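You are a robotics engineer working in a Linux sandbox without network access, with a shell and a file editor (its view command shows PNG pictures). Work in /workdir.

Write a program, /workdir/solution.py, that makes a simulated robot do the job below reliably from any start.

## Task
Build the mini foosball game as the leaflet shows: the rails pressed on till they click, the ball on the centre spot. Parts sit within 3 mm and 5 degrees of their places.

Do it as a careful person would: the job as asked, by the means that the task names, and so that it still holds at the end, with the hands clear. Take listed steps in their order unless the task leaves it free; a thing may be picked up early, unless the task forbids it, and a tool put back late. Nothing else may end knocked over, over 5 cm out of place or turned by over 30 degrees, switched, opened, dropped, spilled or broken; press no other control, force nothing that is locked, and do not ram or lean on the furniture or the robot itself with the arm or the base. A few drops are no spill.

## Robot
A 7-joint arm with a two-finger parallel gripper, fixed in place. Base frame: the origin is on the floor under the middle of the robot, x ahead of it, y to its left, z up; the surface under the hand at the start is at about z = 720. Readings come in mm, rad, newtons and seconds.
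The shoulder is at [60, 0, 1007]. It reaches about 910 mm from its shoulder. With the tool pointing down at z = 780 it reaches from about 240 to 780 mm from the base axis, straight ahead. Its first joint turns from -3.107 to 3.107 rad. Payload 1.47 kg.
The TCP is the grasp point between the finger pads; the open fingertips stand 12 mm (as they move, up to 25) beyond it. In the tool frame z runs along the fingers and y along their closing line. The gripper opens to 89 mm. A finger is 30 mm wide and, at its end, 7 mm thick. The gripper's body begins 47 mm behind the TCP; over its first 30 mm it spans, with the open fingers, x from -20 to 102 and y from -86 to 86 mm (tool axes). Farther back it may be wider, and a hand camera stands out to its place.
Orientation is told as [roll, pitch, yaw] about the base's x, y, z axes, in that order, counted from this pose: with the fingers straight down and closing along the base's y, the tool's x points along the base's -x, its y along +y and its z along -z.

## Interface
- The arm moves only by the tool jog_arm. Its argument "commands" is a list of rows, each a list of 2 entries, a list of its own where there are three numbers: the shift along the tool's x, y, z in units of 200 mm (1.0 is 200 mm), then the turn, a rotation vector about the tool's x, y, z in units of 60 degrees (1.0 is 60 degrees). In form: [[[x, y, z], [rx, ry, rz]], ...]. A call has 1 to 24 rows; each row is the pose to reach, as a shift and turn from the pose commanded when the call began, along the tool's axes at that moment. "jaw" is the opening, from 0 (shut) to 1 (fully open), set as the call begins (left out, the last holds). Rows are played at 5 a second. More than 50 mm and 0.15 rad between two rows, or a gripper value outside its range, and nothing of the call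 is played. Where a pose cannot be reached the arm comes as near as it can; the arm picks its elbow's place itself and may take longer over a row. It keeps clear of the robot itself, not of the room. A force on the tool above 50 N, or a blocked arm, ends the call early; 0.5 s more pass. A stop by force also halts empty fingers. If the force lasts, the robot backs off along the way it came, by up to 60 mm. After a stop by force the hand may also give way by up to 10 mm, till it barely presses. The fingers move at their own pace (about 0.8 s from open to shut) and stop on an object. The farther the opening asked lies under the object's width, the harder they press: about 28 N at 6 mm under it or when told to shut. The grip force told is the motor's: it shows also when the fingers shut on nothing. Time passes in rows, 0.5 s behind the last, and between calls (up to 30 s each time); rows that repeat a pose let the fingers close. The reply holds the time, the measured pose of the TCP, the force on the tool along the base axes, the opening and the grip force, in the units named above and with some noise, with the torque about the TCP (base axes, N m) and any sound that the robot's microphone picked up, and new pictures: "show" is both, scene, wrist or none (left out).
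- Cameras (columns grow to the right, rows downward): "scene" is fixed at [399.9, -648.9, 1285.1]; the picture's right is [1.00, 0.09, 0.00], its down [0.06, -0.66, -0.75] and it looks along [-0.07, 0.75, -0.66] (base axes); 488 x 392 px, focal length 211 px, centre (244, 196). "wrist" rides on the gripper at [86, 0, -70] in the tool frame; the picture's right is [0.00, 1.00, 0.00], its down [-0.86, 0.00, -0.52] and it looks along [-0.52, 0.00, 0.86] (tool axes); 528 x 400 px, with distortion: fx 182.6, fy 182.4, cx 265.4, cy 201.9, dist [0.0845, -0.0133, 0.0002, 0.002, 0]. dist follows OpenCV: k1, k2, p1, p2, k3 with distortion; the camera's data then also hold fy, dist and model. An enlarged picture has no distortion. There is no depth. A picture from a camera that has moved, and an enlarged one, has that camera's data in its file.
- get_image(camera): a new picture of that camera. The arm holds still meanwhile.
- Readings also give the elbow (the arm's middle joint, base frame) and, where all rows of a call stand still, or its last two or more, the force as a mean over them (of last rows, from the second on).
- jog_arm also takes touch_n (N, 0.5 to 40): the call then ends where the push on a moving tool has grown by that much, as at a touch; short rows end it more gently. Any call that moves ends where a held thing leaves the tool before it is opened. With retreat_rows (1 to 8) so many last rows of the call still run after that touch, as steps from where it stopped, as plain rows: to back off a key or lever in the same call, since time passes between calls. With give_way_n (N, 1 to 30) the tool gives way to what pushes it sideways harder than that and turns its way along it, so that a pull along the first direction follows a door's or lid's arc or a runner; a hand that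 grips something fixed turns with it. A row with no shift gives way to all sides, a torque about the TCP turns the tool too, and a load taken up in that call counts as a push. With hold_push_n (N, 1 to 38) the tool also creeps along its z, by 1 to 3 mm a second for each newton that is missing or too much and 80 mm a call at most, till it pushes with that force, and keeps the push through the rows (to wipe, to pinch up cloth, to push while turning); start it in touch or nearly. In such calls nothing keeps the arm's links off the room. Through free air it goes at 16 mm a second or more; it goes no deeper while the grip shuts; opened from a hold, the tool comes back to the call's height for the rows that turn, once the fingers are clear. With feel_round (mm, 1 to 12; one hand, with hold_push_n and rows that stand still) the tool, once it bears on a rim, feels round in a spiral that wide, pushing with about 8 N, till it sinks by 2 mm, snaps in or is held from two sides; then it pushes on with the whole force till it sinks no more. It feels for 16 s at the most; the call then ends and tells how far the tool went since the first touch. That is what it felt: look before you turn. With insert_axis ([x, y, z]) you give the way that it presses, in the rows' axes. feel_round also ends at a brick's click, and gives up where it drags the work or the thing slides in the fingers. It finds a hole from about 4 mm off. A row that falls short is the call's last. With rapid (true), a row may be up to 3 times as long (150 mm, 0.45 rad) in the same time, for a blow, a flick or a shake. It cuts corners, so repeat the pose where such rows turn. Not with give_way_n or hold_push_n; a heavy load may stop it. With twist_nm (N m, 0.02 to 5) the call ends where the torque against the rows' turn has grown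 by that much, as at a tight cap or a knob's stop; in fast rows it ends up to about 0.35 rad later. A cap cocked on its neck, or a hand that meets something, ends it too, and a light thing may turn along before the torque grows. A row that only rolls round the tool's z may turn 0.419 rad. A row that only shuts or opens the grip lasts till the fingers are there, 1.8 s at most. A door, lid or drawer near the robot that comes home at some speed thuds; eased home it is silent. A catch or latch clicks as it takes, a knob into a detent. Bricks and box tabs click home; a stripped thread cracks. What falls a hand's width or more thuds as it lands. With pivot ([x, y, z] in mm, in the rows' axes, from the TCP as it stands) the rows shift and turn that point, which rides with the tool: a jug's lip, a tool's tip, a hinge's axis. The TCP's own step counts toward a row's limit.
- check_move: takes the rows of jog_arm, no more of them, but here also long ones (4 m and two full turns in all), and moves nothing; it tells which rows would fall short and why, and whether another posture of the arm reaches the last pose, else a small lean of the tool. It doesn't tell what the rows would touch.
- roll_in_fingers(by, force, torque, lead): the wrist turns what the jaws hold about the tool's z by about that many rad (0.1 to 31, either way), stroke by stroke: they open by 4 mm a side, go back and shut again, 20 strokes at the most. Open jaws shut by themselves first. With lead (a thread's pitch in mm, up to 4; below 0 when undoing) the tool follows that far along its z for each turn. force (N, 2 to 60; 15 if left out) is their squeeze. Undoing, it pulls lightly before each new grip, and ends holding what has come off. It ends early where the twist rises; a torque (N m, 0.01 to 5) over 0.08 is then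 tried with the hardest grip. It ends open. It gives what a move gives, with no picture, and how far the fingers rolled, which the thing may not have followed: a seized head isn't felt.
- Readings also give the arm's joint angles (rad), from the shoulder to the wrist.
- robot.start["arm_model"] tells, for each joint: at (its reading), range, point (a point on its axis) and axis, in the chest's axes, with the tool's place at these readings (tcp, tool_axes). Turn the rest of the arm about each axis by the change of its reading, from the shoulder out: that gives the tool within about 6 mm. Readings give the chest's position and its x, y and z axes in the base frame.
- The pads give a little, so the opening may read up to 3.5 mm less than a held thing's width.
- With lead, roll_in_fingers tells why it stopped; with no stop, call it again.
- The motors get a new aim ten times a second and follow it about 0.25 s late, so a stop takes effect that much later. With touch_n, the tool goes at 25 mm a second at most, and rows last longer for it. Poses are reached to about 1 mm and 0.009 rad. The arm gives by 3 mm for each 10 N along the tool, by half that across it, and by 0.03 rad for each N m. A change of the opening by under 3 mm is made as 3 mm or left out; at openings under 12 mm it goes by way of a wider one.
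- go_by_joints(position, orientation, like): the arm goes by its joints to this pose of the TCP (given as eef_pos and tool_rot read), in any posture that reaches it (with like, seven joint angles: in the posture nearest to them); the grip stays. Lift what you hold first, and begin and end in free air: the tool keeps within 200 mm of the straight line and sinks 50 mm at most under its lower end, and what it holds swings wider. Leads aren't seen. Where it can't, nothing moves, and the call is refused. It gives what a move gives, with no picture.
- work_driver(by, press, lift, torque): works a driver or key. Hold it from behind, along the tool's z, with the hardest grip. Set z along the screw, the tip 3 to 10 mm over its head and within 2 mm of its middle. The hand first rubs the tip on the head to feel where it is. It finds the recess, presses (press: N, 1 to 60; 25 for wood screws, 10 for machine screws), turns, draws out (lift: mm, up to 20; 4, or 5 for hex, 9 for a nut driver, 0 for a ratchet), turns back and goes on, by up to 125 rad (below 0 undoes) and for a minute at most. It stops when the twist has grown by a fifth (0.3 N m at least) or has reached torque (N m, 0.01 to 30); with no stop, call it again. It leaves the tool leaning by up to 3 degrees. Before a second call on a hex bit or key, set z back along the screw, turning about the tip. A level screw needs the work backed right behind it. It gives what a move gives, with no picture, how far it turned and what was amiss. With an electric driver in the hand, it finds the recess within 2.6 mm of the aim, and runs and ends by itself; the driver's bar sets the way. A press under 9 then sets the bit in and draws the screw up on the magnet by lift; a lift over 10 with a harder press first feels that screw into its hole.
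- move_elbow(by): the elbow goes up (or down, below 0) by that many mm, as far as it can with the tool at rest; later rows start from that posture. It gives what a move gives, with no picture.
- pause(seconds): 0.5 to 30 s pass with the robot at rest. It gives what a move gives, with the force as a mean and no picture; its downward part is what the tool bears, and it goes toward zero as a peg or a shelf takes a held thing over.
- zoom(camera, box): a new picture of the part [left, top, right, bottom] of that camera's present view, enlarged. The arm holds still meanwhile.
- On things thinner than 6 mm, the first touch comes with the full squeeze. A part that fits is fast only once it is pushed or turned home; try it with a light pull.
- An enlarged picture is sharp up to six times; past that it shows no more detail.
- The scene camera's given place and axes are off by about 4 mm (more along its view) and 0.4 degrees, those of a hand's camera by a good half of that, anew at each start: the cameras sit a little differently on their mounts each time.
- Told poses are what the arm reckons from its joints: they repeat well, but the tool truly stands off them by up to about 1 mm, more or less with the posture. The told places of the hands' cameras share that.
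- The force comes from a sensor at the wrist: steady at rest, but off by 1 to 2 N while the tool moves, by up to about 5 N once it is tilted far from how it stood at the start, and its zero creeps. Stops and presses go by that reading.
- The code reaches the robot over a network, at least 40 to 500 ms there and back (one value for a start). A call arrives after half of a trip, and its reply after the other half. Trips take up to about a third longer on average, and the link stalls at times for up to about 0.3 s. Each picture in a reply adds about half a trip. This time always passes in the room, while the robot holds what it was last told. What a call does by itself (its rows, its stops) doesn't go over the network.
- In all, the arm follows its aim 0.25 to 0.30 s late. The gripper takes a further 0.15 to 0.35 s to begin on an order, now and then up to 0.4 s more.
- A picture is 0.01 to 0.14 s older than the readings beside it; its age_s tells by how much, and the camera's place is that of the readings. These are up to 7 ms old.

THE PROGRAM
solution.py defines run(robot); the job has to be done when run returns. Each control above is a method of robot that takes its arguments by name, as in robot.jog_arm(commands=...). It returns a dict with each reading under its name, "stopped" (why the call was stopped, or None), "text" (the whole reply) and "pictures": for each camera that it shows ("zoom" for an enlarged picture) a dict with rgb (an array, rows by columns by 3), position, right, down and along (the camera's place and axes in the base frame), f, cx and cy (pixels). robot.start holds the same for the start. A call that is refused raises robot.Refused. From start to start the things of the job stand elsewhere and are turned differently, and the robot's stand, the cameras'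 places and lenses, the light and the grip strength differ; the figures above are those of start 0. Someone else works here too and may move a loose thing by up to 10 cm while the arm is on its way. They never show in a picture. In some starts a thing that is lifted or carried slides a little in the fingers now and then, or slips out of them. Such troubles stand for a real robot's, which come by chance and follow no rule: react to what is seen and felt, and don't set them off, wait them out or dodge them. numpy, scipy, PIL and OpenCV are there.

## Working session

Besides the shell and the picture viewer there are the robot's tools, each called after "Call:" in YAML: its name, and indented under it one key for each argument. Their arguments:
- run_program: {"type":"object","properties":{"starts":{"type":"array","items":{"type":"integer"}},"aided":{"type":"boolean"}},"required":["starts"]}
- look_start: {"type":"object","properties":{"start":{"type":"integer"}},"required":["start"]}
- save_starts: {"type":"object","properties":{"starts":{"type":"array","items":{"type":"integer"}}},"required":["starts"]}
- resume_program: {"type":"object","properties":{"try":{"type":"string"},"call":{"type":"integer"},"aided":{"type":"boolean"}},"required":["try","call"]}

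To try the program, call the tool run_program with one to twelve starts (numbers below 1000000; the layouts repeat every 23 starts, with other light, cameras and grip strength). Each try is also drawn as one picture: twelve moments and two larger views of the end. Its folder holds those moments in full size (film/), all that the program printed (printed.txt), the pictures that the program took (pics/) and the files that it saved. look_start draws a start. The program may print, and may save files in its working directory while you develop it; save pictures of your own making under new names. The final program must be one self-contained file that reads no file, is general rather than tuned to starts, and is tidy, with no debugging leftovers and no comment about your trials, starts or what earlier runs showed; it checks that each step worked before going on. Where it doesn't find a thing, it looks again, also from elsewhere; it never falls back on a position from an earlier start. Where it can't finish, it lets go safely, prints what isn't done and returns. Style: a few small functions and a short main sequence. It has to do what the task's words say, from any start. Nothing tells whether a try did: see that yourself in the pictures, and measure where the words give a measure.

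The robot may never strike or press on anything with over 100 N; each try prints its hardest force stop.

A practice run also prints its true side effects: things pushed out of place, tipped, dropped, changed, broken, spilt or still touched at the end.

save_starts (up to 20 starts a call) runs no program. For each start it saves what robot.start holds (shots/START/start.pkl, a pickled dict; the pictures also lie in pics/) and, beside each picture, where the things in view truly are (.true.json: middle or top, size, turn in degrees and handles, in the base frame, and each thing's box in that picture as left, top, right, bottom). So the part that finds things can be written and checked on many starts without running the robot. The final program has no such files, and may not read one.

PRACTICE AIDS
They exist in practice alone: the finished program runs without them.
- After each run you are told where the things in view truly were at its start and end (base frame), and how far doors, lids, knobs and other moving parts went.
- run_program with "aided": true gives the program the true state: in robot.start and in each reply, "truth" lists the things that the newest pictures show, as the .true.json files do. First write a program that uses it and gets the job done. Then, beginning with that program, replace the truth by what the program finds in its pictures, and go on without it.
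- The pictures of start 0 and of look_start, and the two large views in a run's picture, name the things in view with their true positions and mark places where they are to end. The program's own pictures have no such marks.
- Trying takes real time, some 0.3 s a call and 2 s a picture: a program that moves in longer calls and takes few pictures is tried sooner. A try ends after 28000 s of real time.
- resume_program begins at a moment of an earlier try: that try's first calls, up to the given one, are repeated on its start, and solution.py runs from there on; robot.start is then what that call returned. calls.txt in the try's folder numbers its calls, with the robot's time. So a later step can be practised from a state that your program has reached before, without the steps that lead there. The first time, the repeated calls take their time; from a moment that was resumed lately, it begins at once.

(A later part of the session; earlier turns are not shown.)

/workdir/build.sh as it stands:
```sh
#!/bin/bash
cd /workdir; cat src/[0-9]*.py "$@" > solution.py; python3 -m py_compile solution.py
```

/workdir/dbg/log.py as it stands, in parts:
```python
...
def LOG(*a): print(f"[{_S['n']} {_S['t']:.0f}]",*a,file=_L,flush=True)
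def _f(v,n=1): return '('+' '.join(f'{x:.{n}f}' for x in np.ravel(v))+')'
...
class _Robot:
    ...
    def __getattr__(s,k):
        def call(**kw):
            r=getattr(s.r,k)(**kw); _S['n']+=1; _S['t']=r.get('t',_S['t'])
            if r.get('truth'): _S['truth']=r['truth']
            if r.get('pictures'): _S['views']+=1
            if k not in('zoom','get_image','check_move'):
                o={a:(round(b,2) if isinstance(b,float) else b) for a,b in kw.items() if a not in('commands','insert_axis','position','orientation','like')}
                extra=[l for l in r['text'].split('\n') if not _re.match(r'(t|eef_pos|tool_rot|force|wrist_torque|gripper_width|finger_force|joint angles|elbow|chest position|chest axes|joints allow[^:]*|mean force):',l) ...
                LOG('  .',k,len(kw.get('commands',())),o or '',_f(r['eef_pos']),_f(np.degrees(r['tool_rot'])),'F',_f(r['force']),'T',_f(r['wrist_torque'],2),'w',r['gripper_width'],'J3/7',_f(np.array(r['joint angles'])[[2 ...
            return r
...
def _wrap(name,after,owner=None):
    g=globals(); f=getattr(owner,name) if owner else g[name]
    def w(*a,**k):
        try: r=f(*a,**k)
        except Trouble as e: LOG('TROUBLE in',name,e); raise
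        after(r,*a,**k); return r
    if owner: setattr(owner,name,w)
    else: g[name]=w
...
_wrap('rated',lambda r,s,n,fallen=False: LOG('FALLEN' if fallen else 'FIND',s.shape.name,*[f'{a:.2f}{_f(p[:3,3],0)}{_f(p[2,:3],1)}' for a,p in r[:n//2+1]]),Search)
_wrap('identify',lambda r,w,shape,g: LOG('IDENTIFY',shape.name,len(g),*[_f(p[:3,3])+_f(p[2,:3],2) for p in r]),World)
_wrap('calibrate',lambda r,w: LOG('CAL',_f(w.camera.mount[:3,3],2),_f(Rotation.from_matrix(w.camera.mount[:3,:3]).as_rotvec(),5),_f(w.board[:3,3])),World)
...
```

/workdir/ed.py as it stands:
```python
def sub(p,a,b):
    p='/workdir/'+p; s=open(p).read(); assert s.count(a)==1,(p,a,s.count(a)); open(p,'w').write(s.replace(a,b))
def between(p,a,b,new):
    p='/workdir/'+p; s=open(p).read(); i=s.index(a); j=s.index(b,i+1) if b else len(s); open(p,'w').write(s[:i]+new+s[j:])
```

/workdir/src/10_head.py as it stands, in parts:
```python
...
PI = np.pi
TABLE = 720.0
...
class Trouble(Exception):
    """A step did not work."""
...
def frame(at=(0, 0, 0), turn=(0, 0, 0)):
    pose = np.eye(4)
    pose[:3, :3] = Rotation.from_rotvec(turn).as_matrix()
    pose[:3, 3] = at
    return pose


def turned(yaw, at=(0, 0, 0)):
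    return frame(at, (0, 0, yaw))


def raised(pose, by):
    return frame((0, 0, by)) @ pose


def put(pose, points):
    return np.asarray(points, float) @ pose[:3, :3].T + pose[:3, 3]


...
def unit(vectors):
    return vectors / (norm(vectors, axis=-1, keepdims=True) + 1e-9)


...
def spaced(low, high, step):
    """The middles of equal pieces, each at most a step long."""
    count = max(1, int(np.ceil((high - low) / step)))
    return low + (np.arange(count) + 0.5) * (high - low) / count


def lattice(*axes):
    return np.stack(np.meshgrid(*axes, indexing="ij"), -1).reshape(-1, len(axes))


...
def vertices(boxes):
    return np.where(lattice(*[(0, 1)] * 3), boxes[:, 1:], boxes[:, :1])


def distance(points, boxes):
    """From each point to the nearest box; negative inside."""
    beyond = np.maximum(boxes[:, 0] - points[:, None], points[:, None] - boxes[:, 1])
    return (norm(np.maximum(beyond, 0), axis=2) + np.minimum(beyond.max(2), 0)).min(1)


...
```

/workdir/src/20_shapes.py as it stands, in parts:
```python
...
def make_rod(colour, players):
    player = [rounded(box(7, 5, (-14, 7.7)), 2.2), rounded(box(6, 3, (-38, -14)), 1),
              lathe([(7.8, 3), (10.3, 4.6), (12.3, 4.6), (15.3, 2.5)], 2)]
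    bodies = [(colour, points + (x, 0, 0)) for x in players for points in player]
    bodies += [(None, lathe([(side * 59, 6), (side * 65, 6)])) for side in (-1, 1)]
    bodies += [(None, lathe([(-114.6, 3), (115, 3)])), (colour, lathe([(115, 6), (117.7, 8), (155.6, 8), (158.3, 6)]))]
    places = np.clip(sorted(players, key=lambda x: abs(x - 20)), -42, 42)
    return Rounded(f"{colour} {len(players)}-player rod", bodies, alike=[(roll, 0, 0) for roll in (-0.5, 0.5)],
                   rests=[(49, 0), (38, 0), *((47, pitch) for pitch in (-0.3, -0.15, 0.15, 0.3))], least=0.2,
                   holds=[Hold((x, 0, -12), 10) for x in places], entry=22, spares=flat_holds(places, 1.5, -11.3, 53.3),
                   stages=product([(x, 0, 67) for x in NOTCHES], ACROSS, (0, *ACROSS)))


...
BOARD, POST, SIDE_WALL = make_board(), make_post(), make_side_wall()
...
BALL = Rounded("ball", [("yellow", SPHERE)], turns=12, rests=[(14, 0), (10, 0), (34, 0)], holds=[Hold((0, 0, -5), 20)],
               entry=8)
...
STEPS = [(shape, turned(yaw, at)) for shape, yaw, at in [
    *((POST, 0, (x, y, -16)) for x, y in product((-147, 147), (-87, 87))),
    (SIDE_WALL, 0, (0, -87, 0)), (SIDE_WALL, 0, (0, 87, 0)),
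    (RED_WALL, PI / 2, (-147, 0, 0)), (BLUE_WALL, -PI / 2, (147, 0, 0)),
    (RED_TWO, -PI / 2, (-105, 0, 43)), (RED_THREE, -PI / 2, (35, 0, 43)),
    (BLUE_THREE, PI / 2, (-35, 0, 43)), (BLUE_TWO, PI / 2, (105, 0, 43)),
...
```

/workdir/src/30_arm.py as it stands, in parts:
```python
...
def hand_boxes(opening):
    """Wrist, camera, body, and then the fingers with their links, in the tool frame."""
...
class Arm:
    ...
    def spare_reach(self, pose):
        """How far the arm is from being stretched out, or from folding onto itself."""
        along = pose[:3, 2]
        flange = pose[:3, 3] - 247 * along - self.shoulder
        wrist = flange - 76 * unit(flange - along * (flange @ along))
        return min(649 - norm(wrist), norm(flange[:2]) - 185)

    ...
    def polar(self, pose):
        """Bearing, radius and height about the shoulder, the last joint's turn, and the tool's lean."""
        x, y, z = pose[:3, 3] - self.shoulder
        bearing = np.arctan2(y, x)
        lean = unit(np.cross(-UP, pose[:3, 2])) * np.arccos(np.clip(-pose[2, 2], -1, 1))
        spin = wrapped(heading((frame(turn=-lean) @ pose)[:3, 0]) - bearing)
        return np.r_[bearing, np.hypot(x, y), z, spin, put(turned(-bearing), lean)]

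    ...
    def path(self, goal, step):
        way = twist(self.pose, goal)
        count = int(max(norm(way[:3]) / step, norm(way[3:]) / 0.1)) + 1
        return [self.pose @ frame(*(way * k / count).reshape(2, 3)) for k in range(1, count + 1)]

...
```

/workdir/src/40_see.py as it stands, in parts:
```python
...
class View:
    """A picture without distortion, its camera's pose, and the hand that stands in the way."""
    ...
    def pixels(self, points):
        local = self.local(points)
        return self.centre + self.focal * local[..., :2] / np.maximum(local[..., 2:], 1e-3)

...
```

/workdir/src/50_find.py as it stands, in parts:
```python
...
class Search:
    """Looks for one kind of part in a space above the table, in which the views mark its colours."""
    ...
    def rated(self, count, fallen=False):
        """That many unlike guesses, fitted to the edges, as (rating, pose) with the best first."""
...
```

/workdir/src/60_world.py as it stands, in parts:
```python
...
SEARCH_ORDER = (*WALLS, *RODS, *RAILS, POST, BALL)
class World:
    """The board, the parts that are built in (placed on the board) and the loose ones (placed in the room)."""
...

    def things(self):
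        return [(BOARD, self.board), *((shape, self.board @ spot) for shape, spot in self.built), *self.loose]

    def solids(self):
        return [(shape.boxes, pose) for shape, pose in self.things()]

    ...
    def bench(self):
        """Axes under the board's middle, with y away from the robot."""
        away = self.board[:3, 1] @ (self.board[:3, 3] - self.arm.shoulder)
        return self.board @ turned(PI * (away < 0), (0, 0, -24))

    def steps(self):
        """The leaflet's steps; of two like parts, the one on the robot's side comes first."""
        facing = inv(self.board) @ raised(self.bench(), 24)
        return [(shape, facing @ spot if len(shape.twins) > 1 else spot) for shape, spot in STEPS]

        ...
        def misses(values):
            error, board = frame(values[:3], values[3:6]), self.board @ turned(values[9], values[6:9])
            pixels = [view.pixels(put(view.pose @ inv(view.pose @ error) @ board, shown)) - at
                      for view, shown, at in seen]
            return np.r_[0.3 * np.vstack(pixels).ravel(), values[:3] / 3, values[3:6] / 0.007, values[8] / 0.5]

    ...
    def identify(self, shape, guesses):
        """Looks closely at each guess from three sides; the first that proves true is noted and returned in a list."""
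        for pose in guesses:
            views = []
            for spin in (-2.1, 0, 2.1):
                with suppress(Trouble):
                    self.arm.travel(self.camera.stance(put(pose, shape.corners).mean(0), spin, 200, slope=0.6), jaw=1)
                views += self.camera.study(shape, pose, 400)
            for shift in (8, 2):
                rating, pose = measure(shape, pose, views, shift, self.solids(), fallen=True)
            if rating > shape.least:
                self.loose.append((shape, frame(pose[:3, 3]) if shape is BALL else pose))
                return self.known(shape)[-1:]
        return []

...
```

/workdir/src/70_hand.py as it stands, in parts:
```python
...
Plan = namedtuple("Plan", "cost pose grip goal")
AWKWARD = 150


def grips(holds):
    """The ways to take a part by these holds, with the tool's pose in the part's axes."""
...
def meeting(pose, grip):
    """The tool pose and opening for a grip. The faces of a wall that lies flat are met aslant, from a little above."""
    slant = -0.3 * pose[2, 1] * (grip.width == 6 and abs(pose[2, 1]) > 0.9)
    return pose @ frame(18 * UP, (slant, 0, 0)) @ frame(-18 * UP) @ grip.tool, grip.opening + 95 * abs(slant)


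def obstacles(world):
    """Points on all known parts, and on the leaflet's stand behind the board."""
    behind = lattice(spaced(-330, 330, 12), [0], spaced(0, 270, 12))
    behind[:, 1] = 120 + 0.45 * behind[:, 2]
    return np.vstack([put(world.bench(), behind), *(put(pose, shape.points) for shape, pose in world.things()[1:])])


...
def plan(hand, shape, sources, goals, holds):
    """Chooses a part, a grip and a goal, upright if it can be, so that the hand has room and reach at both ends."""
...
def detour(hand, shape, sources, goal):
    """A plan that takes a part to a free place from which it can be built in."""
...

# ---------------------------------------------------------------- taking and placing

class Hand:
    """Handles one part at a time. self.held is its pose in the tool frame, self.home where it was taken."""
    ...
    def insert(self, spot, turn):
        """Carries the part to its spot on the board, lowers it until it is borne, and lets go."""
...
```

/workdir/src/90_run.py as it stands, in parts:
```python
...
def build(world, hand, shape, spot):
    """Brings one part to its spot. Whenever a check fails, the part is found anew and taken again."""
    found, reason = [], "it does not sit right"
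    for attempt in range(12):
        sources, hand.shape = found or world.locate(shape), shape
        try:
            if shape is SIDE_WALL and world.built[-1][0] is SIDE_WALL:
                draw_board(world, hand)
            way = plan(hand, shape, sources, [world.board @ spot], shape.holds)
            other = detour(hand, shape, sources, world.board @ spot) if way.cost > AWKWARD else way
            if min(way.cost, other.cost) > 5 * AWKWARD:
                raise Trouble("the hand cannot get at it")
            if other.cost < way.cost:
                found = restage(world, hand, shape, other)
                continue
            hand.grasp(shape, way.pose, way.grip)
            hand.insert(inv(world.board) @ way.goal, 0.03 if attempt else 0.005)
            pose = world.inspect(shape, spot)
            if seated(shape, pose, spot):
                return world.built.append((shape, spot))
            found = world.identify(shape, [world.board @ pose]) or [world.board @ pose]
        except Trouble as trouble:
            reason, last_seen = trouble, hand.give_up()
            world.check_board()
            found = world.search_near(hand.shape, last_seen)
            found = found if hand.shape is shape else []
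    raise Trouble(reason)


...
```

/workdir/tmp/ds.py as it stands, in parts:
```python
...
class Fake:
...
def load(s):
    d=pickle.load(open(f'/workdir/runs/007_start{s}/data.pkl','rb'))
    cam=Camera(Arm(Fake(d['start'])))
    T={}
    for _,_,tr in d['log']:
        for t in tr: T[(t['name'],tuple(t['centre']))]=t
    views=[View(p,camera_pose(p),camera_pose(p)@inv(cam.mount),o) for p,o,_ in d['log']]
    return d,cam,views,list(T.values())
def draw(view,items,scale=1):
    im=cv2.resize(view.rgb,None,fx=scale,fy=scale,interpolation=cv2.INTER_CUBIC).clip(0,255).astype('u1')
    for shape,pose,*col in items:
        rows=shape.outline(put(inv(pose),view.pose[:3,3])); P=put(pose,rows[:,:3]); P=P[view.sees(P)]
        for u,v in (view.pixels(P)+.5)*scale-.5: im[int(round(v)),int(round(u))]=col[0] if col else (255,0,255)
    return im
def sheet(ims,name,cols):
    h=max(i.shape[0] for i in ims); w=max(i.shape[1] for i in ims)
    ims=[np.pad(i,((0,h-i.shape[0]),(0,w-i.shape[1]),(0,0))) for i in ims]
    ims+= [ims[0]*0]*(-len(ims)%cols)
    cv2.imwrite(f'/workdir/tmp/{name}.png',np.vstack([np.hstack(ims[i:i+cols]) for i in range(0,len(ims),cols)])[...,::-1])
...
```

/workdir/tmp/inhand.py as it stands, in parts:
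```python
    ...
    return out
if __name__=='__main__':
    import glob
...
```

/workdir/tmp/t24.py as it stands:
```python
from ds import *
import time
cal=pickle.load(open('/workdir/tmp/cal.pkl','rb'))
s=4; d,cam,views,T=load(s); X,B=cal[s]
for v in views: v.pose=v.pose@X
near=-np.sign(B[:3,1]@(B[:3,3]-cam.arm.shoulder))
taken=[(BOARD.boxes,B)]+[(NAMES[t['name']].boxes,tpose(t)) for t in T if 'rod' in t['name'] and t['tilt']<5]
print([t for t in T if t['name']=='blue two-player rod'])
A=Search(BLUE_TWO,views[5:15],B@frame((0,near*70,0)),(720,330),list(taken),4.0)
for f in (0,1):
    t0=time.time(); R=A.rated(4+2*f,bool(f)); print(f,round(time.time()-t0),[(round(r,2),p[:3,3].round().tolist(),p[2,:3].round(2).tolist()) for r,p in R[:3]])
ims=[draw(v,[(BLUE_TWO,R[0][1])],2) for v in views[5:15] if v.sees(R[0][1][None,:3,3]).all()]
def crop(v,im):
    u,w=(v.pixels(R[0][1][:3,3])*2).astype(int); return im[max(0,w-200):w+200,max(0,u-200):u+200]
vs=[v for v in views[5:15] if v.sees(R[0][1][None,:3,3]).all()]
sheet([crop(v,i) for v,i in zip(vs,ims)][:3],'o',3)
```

View /workdir/tmp/o.png

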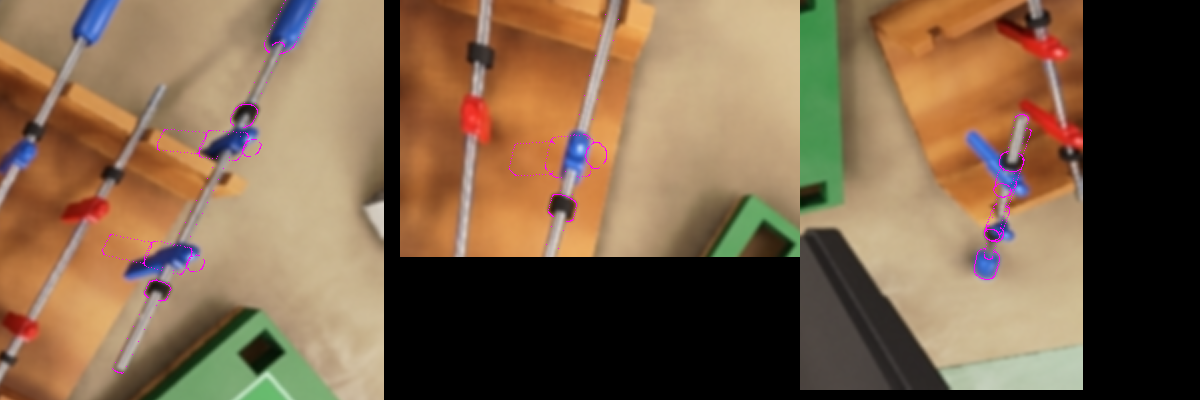

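```bash
cd /workdir && python3 - <<'EOF'
import sys; sys.path.insert(0,'/workdir')
from ed import *
P='src/20_shapes.py'
sub(P,"alike=[(roll, 0, 0) for roll in (-0.5, 0.5)],","alike=[(k * PI / 6, 0, 0) for k in range(1, 12)],")
sub(P,"rests=[(49, 0), (38, 0), *((47, pitch) for pitch in (-0.3, -0.15, 0.15, 0.3))], least=0.2,","rests=[(49, 0), (38, 0), *product((47, 55), (-0.3, -0.15, 0.15, 0.3))], least=0.2,")
EOF
cd tmp; python3 t24.py | tail -2; cat > near.py <<'EOF'
from ds import *
import time
SH={s.name:s for s in (BOARD,*SEARCH_ORDER)}
def loadnear(f):
    d=pickle.load(open(f,'rb')); vs=[]
    for rgb,focal,centre,pose,hand,opening,k in d['views']:
        v=View.__new__(View); v.rgb=rgb.astype(np.float32); v.focal,v.centre,v.pose,v.hand,v.opening=focal,centre,pose,hand,opening; vs.append(v)
    return d,SH[d['shape']],vs,[(SH[n].boxes,p) for n,p in d['things']]
def txt(R): return ' '.join(f'{r:.2f}{p[:3,3].round().astype(int).tolist()}{p[2,:3].round(1).tolist()}' for r,p in R)
def crop(v,items,at,half=110,scale=2):
    im=draw(v,items,scale); u,w=(v.pixels(at)*scale).astype(int); h=half*scale
    return np.pad(im,((h,h),(h,h),(0,0)))[np.clip(w,0,im.shape[0]):,np.clip(u,0,im.shape[1]):][:2*h,:2*h]
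if __name__=='__main__':
    ims=[]
    for f in sys.argv[1:]:
        d,sh,vs,oth=loadnear(f); t0=time.time()
        A=Search(sh,vs[:5],frame(d['spot']),(300,300),oth)
        R0,R1=A.rated(3),A.rated(6,True)
        print(f[-30:],sh.name,round(time.time()-t0),'\n  N',txt(R0[:2]),'\n  F',txt(R1[:3]))
        p=max(R0+R1,key=lambda e:e[0])[1]; c=put(p,sh.corners).mean(0)
        ims+=[crop(v,[(sh,p)],c,100,2) for v in sorted(vs[:5],key=lambda v:norm(v.pixels(c)-np.array(v.rgb.shape[1::-1])/2))[:3]]
    sheet(ims,'o',3)
EOF
python3 near.py ../runs/023_start{25,35,44,43}/near*.pkl ../runs/022*/near*.pkl
```

```text
0 3 [(np.float64(0.08), [428.0, 78.0, 769.0], [-0.02, -0.22, 0.97]), (np.float64(0.06), [398.0, 349.0, 764.0], [-0.03, -0.07, 1.0]), (np.float64(0.03), [395.0, 342.0, 782.0], [-0.13, -0.21, 0.97])]
1 38 [(np.float64(0.31), [738.0, 380.0, 775.0], [-0.32, 0.0, 0.95]), (np.float64(0.14), [740.0, 373.0, 762.0], [-0.22, -0.79, 0.57]), (np.float64(0.07), [746.0, 357.0, 756.0], [-0.16, 0.57, -0.81])]
/runs/023_start25/near0161.pkl corner post 14 
  N 0.03[614, -33, 720][0.0, 0.0, 1.0] 0.02[583, -41, 720][0.0, 0.0, 1.0] 
  F 0.50[562, 86, 744][0.0, -0.0, 1.0] 0.50[562, 85, 744][0.0, -0.0, 1.0] 0.27[351, 162, 812][0.8, 0.4, -0.5]
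/runs/023_start35/near0397.pkl red 3-player rod 65 
  N 0.48[78, 730, 758][-0.0, -0.0, 1.0] 0.26[80, 730, 768][-0.1, -0.0, 1.0] 
  F 0.48[78, 730, 758][0.0, -0.0, 1.0] 0.48[78, 730, 758][-0.0, -0.0, 1.0] 0.35[79, 730, 744][0.1, 0.1, -1.0]
/runs/023_start44/near0432.pkl long rail 14 
  N 0.47[579, 229, 720][0.0, 0.0, 1.0] 0.17[592, 242, 720][0.0, 0.0, 1.0] 
  F 0.48[579, 229, 719][0.0, 0.0, 1.0] 0.48[579, 229, 719][0.0, 0.0, 1.0] 0.46[579, 229, 719][-0.0, -0.0, 1.0]
/runs/023_start43/near0358.pkl red 3-player rod 71 
  N 0.41[155, 765, 765][-0.1, -0.1, 1.0] 0.28[154, 764, 760][-0.0, -0.0, 1.0] 
  F 0.42[155, 765, 765][-0.1, -0.1, 1.0] 0.42[155, 765, 765][-0.1, -0.1, 1.0] 0.41[155, 765, 765][-0.1, -0.1, 1.0]
/runs/022_start26/near0627.pkl ball 4 
  N 0.49[358, 561, 730][0.0, 0.0, 1.0] 0.06[351, 551, 754][0.0, 0.0, 1.0] 
  F 0.84[356, 561, 735][-0.7, -0.4, 0.6] 0.80[356, 561, 735][0.6, -0.7, -0.4] 0.79[356, 562, 735][0.3, -0.1, -0.9]
```

```bash
cd /workdir && cat > dbg/drop.py <<'EOF'


# ======== practice only: let parts fall in mid-carry
_D=dict(rows=None,todo=None)
_KINDS=[range(0,4),range(4,6),range(6,8),range(8,12),range(12,16),range(16,17)]
_follow=Arm.follow
def _dropping(s,poses):
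    _D['rows']=None
    _follow(s,(poses+poses[-1:]*5)[:5],jaw=min(1,(s.opening+22)/89)); LOG('DROPPED')
    raise Trouble('dropped by the harness')
def _follow2(s,poses,**o):
    if _D['rows'] is not None:
        n=_D['rows']
        if n<len(poses):
            if n: _follow(s,poses[:n])
            _dropping(s,poses[n:])
        _D['rows']-=len(poses)
    return _follow(s,poses,**o)
Arm.follow=_follow2
_carry=Hand.carry
def _carry2(h,pose):
    if _D['todo'] is None:
        _D['rng']=r=np.random.default_rng(int(h.arm.robot.start['pictures']['wrist']['rgb'].astype(int).sum())+SALT)
        _D['todo']={int(r.choice(k)) for k,p in zip(_KINDS,ODDS) if r.random()<p}; LOG('WILL DROP',sorted(_D['todo']))
    k=len(h.world.built)
    if k in _D['todo'] and h.shape is STEPS[k][0]:
        _D['todo'].remove(k); _D['rows']=int(_D['rng'].integers(7,36))
    try: _carry(h,pose)
    except Trouble: _D['rows']=None; raise
    if _D['rows'] is not None: _dropping(h.arm,[h.arm.pose])
Hand.carry=_carry2
def _true(r,w,shape,g):
    key=shape.name.replace('2-','two-').replace('3-','three-')
    LOG('  TRUE',*[f"{_f(t['centre'],0)}y{t['yaw']:.0f}t{t['tilt']}" for t in _S['truth'] if key in t['name']])
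_wrap('identify',_true,World)
EOF
cat > dbg/odds.py <<'EOF'
SALT,ODDS=0,(.6,.6,.6,.7,.8,.5)
EOF
./build.sh dbg/log.py dbg/drop.py dbg/odds.py && python3 -c "import solution"
cat > tmp/t25.py <<'EOF'
# offline check of the planner for lying parts
from ds import *
import time
cal=pickle.load(open('/workdir/tmp/cal.pkl','rb'))
def lean(p): return round(float(np.degrees(np.arccos(np.clip(-p[2,2],-1,1)))))
rng=np.random.default_rng(0)
for s in map(int,sys.argv[1:]):
    d,cam,views,T=load(s); X,B=cal[s]
    w=World(Fake(d['start'])); w.board=B; h=Hand(w); R=w.arm.polar(B)[1]
    if R>618: w.board=frame((*(unit(B[:2,3]-w.arm.shoulder[:2])*(608-R)),0))@B
    print('==',s,round(R)); st=w.steps()
    for k,roll,z in ((1,PI/2,12),(4,PI/2,3),(5,PI/2,3),(6,PI/2,3),(7,PI/2,3),(7,-PI/2,24),(9,PI/2,7),(13,PI/2,7),(15,PI,8)):
        sh,spot=st[k]; w.built=st[:k]; out=[]; t0=time.time()
        for i in range(3):
            p=w.bench()@turned(rng.uniform(-PI,PI) if k<4 else rng.uniform(-.3,.3)+PI*(i%2),(rng.uniform(-200,200),-200,z))@frame(turn=(roll,0,0))@inv(sh.middle)
            w.loose=[(sh,p)]
            a=plan(h,sh,[p],[w.board@spot],sh.holds); b=detour(h,sh,[p],w.board@spot)
            if b.pose is None: out.append('NONE'); continue
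            w.loose=[(sh,b.goal)]; c=plan(h,sh,[b.goal],[w.board@spot],sh.holds)
            out.append(f"{a.cost:.0f}/{b.cost:.0f} L{lean(b.pose@b.grip.tool)},{lean(b.goal@b.grip.tool)} {(inv(w.bench())@b.goal)[:2,3].round().astype(int)} >{c.cost:.0f} L{lean(meeting(c.pose,c.grip)[0])}")
        print(sh.name,'|',' | '.join(out),'t',round((time.time()-t0)/3,1))
EOF
cd tmp; python3 t25.py 1 7
```

```text
== 1 671
corner post | 101/3 L21,69 [0 0] >0 L10 | 128/2 L21,69 [0 0] >0 L10 | 102/2 L21,69 [0 0] >1 L10 t 0.5
side wall | 22917/102 L0,0 [-177    0] >0 L73 | 22940/102 L0,0 [-117    0] >2 L74 | 22917/102 L0,0 [177   0] >0 L73 t 6.5
side wall | 22918/102 L0,0 [177   0] >1 L73 | 23614/102 L0,0 [117   0] >2 L73 | 22919/102 L0,0 [-177    0] >1 L73 t 8.0
red goal wall | 21467/102 L0,0 [177   0] >6 L73 | 21467/102 L0,0 [117   0] >0 L73 | 21526/102 L0,0 [-177    0] >478 L73 t 2.2
blue goal wall | 21547/102 L0,0 [177   0] >478 L73 | 21467/102 L0,0 [177   0] >478 L73 | 21496/102 L0,0 [-177    0] >5 L73 t 2.0
blue goal wall | 11528/101 L0,0 [117   0] >196 L74 | 3879/101 L0,0 [177   0] >207 L74 | 11056/101 L0,0 [117   0] >196 L74 t 2.3
red 3-player rod | 50259/103 L0,0 [-35   0] >12063 L90 | 50271/103 L0,0 [-35   0] >12534 L90 | 50261/104 L10,10 [35  0] >9028 L90 t 8.0
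long rail | 50261/106 L0,0 [ -15 -192] >48468 L90 | 50267/102 L0,0 [ -15 -192] >48468 L90 | 50263/114 L10,10 [  15 -192] >48468 L90 t 12.4
short rail | 1317399/102 L0,0 [ -15 -200] >1317399 L139 | 1317399/103 L21,21 [  15 -200] >1317399 L139 | 1317399/102 L0,0 [ -15 -200] >1317399 L139 t 9.6
== 7 524
corner post | 99/2 L21,69 [0 0] >0 L0 | 4475/101 L0,0 [ 0 42] >100 L69 | 99/2 L21,69 [0 0] >0 L0 t 0.6
side wall | 22917/102 L0,0 [177   0] >0 L73 | 22916/102 L0,0 [117   0] >0 L73 | 23251/102 L0,0 [-177    0] >0 L73 t 5.9
side wall | 22917/102 L0,0 [-177    0] >0 L73 | 22917/102 L0,0 [117   0] >0 L73 | 22917/102 L0,0 [-177    0] >0 L73 t 7.2
red goal wall | 21466/102 L0,0 [-177    0] >478 L73 | 21466/102 L0,0 [-117    0] >483 L73 | 21466/102 L0,0 [-177    0] >478 L73 t 2.1
blue goal wall | 22313/102 L0,0 [-177    0] >4 L74 | 21466/102 L0,0 [-117    0] >0 L73 | 21625/102 L0,0 [-177    0] >4 L74 t 1.6
blue goal wall | 6663/101 L0,0 [117   0] >196 L74 | 3609/101 L0,0 [117   0] >196 L74 | 4465/101 L0,0 [117   0] >196 L74 t 2.0
red 3-player rod | 50259/103 L0,0 [-35   0] >12076 L90 | 50261/103 L0,0 [-35   0] >12534 L90 | 50259/103 L0,0 [-35   0] >12076 L90 t 7.7
long rail | 50259/101 L0,0 [ -15 -192] >48466 L90 | 50258/104 L0,0 [ -15 -192] >48466 L90 | 50259/104 L0,0 [ -15 -192] >48466 L90 t 9.6
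short rail | 1317399/102 L0,0 [ -15 -200] >1317398 L139 | 1317398/104 L10,10 [  15 -200] >1317398 L139 | 1317399/102 L0,0 [ -15 -200] >1317398 L139 t 7.5
```

```bash
cd /workdir/tmp && cat > t26.py <<'EOF'
from ds import *
cal=pickle.load(open('/workdir/tmp/cal.pkl','rb'))
s=7; d,cam,views,T=load(s); X,B=cal[s]
w=World(Fake(d['start'])); w.board=B; h=Hand(w); st=w.steps()
for k in (6,7):
    sh,spot=st[k]; w.built=st[:k]
    for stage in sh.stages:
        p=w.bench()@stage; w.loose=[]; c0=plan(h,sh,[p],[w.board@spot],sh.holds); w.loose=[(sh,p)]
        c=plan(h,sh,[p],[w.board@spot],sh.holds); tool,o=meeting(c.pose,c.grip); L=put(inv(tool),obstacles(w))
        ds=[distance(L,b[None]).min() for b in hand_boxes(o)]
        print(k,stage[:3,3].round(),'box up' if p[2,1]>0 else 'box down',round(c0.cost),round(c.cost),np.argmin(ds),round(min(ds),1),round(w.arm.polar(tool)[3],2),round(w.arm.polar(c.goal@c.grip.tool)[3],2))
EOF
python3 t26.py
```

```text
6 [-177.   -0.   95.] box down 4 198 3 8.0 2.65 -0.28
6 [-117.    0.   95.] box up 5 483 3 5.1 2.81 -0.28
6 [-117.   -0.   95.] box down 0 196 3 8.0 -0.08 -0.28
6 [-177.    0.   95.] box up 0 478 3 5.1 -0.22 -0.28
6 [117.  -0.  95.] box down 5 5 3 8.0 -2.82 -0.28
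6 [177.   0.  95.] box up 4 4 3 5.1 -2.67 -0.28
6 [177.  -0.  95.] box down 0 0 3 8.0 0.21 -0.28
6 [117.   0.  95.] box up 0 0 3 5.1 0.32 -0.28
7 [-177.   -0.   95.] box down 0 0 8 8.0 -0.22 0.27
7 [-117.    0.   95.] box up 0 0 8 5.1 -0.33 0.27
7 [-117.   -0.   95.] box down 5 5 8 8.0 2.81 0.27
7 [-177.    0.   95.] box up 4 4 8 5.1 2.65 0.26
7 [117.  -0.  95.] box down 0 196 8 8.0 0.06 0.27
7 [177.   0.  95.] box up 0 478 8 5.1 0.21 0.27
7 [177.  -0.  95.] box down 4 198 8 8.0 -2.67 0.26
7 [117.   0.  95.] box up 5 483 8 5.1 -2.82 0.27
```

```bash
cd /workdir && python3 - <<'EOF'
import sys; sys.path.insert(0,'/workdir')
from ed import *
H='src/70_hand.py'
between(H,'def obstacles','# ---------------------------------------------------------------- taking','''def obstacles(world, without=()):
    """Points on the known parts, and on the leaflet's stand behind the board."""
    behind = lattice(spaced(-330, 330, 12), [0], spaced(0, 270, 12))
    behind[:, 1] = 120 + 0.45 * behind[:, 2]
    parts = [put(pose, shape.points) for shape, pose in world.things(without)[1:]]
    return np.vstack([put(world.bench(), behind), *parts])


def strain(world, tool, opening, points):
    """How awkward a tool pose is: near the arm's limits, or with the hand near the table, the board or the points."""
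    arm, boxes, local = world.arm, hand_boxes(opening), put(inv(tool), points)
    corners = put(inv(world.board) @ tool, vertices(boxes)).reshape(-1, 3)
    above = np.minimum(corners[:, 2] + 24, distance(corners, BOARD.boxes))
    near = local[(local[:, 2] < 35) & (abs(local[:, :2]).max(1) < 115)]
    room = distance(near, boxes).min(initial=above[:24].min() - 10)
    spare = min(arm.spare_reach(tool), arm.spare_reach(raised(tool, 100)) + 10)
    spin, sideways = abs(arm.polar(tool)[3:5])
    spin, lean = spin + 0.3 * sideways, np.arccos(np.clip(-tool[2, 2], -1, 1))
    shortfalls = np.array([(35 - spare) / 12, -spare, 5 - room, -4 * room, -4 * above.min(), (spin - 2.4) * 5,
                           (spin - 2.85) * 60, (lean - 0.8) * 6, (lean - 1.35) * 200])
    return np.sum(np.maximum(shortfalls, 0) ** 2)


def plan(hand, shape, sources, goals, holds, extras=None):
    """Chooses a part, a grip and a goal, which may cost extra, so that the hand has room and reach at both ends."""
    world, best = hand.world, Plan(np.inf, None, None, None)
    before, after = obstacles(world), obstacles(world, sources)
    ends = [(goal @ twin, extra) for goal, extra in zip(goals, extras or [0] * len(goals)) for twin in shape.twins]
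    for grip in sorted(grips(holds), key=lambda grip: grip.dislike):
        placings = []
        for pose in (source @ twin for source in sources for twin in shape.twins if grip.dislike < best.cost):
            tool, opening = meeting(pose, grip)
            cost = grip.dislike + strain(world, tool, opening, before) + 20 * hand.misses(tool, opening)
            if cost < min(best.cost, IMPOSSIBLE):
                placings = placings or [(extra + strain(world, goal @ grip.tool, grip.width + 12, after), goal)
                                        for goal, extra in ends]
                for more, goal in placings:
                    turn = abs(world.arm.polar(tool)[3] - world.arm.polar(goal @ grip.tool)[3])
                    best = min(best, Plan(cost + more + 0.3 * turn, pose, grip, goal), key=lambda entry: entry.cost)
    return best


def detour(hand, shape, sources, goal):
    """A plan that takes a part to a free place, if possible one from which it can be built in at once."""
    world = hand.world
    stages = [stage for stage in (world.bench() @ stage for stage in shape.stages)
              if all(distance(put(inv(pose) @ stage, shape.points), kind.boxes).min() > -0.5
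                     for kind, pose in world.things(sources)[1:])]
    onward = [min(plan(hand, shape, [stage], [goal], shape.holds).cost, 100) for stage in stages]
    return plan(hand, shape, sources, stages, [*shape.holds, *shape.spares], onward)


''')
sub(H,"AWKWARD = 150\n","AWKWARD, IMPOSSIBLE = 150, 750\n")
sub('src/90_run.py',"> 5 * AWKWARD","> IMPOSSIBLE")
W='src/60_world.py'
between(W,'    def things(','    def solids','''    def things(self, without=()):
        loose = [(shape, pose) for shape, pose in self.loose if not any(pose is other for other in without)]
        return [(BOARD, self.board), *((shape, self.board @ spot) for shape, spot in self.built), *loose]

''')
sub(W,'''                self.loose.append((shape, frame(pose[:3, 3]) if shape is BALL else pose))
''','''                pose = frame(pose[:3, 3]) if shape is BALL else pose
                self.loose.append((shape, raised(pose, max(0, TABLE - put(pose, shape.points)[:, 2].min()))))
''')
EOF
cd tmp; python3 t25.py 1 7
```

```text
== 1 671
corner post | 547/7 L41,49 [0 0] >0 L10 | 625/6 L31,59 [0 0] >0 L10 | 548/6 L31,59 [0 0] >1 L10 t 0.7
side wall | inf/11 L0,0 [-177    0] >8 L73 | inf/11 L0,0 [177   0] >8 L73 | inf/11 L0,0 [177   0] >8 L73 t 3.2
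side wall | inf/12 L0,0 [177   0] >9 L73 | inf/12 L0,0 [-177    0] >9 L73 | inf/12 L0,0 [-177    0] >9 L73 t 4.1
red goal wall | inf/10 L0,0 [-177    0] >8 L73 | inf/10 L0,0 [-177    0] >8 L73 | inf/10 L0,0 [-177    0] >8 L73 t 1.3
blue goal wall | inf/10 L0,0 [177   0] >8 L73 | inf/10 L0,0 [177   0] >8 L73 | inf/10 L0,0 [177   0] >8 L73 t 1.2
blue goal wall | inf/10 L0,0 [117   0] >8 L73 | inf/10 L0,0 [117   0] >8 L73 | inf/10 L0,0 [117   0] >8 L73 t 1.4Traceback (most recent call last):
  File "/workdir/tmp/t25.py", line 20, in <module>
    out.append(f"{a.cost:.0f}/{b.cost:.0f} L{lean(b.pose@b.grip.tool)},{lean(b.goal@b.grip.tool)} {(inv(w.bench())@b.goal)[:2,3].round().astype(int)} >{c.cost:.0f} L{lean(meeting(c.pose,c.grip)[0])}")
                                                                                                                                                                           ~~~~~~~^^^^^^^^^^^^^^^
  File "solution", line 997, in meeting
TypeError: 'NoneType' object is not subscriptable
```

```bash
cd /workdir && ./build.sh dbg/log.py dbg/drop.py dbg/odds.py && python3 -c "import solution"
```

```text
(no output)
```

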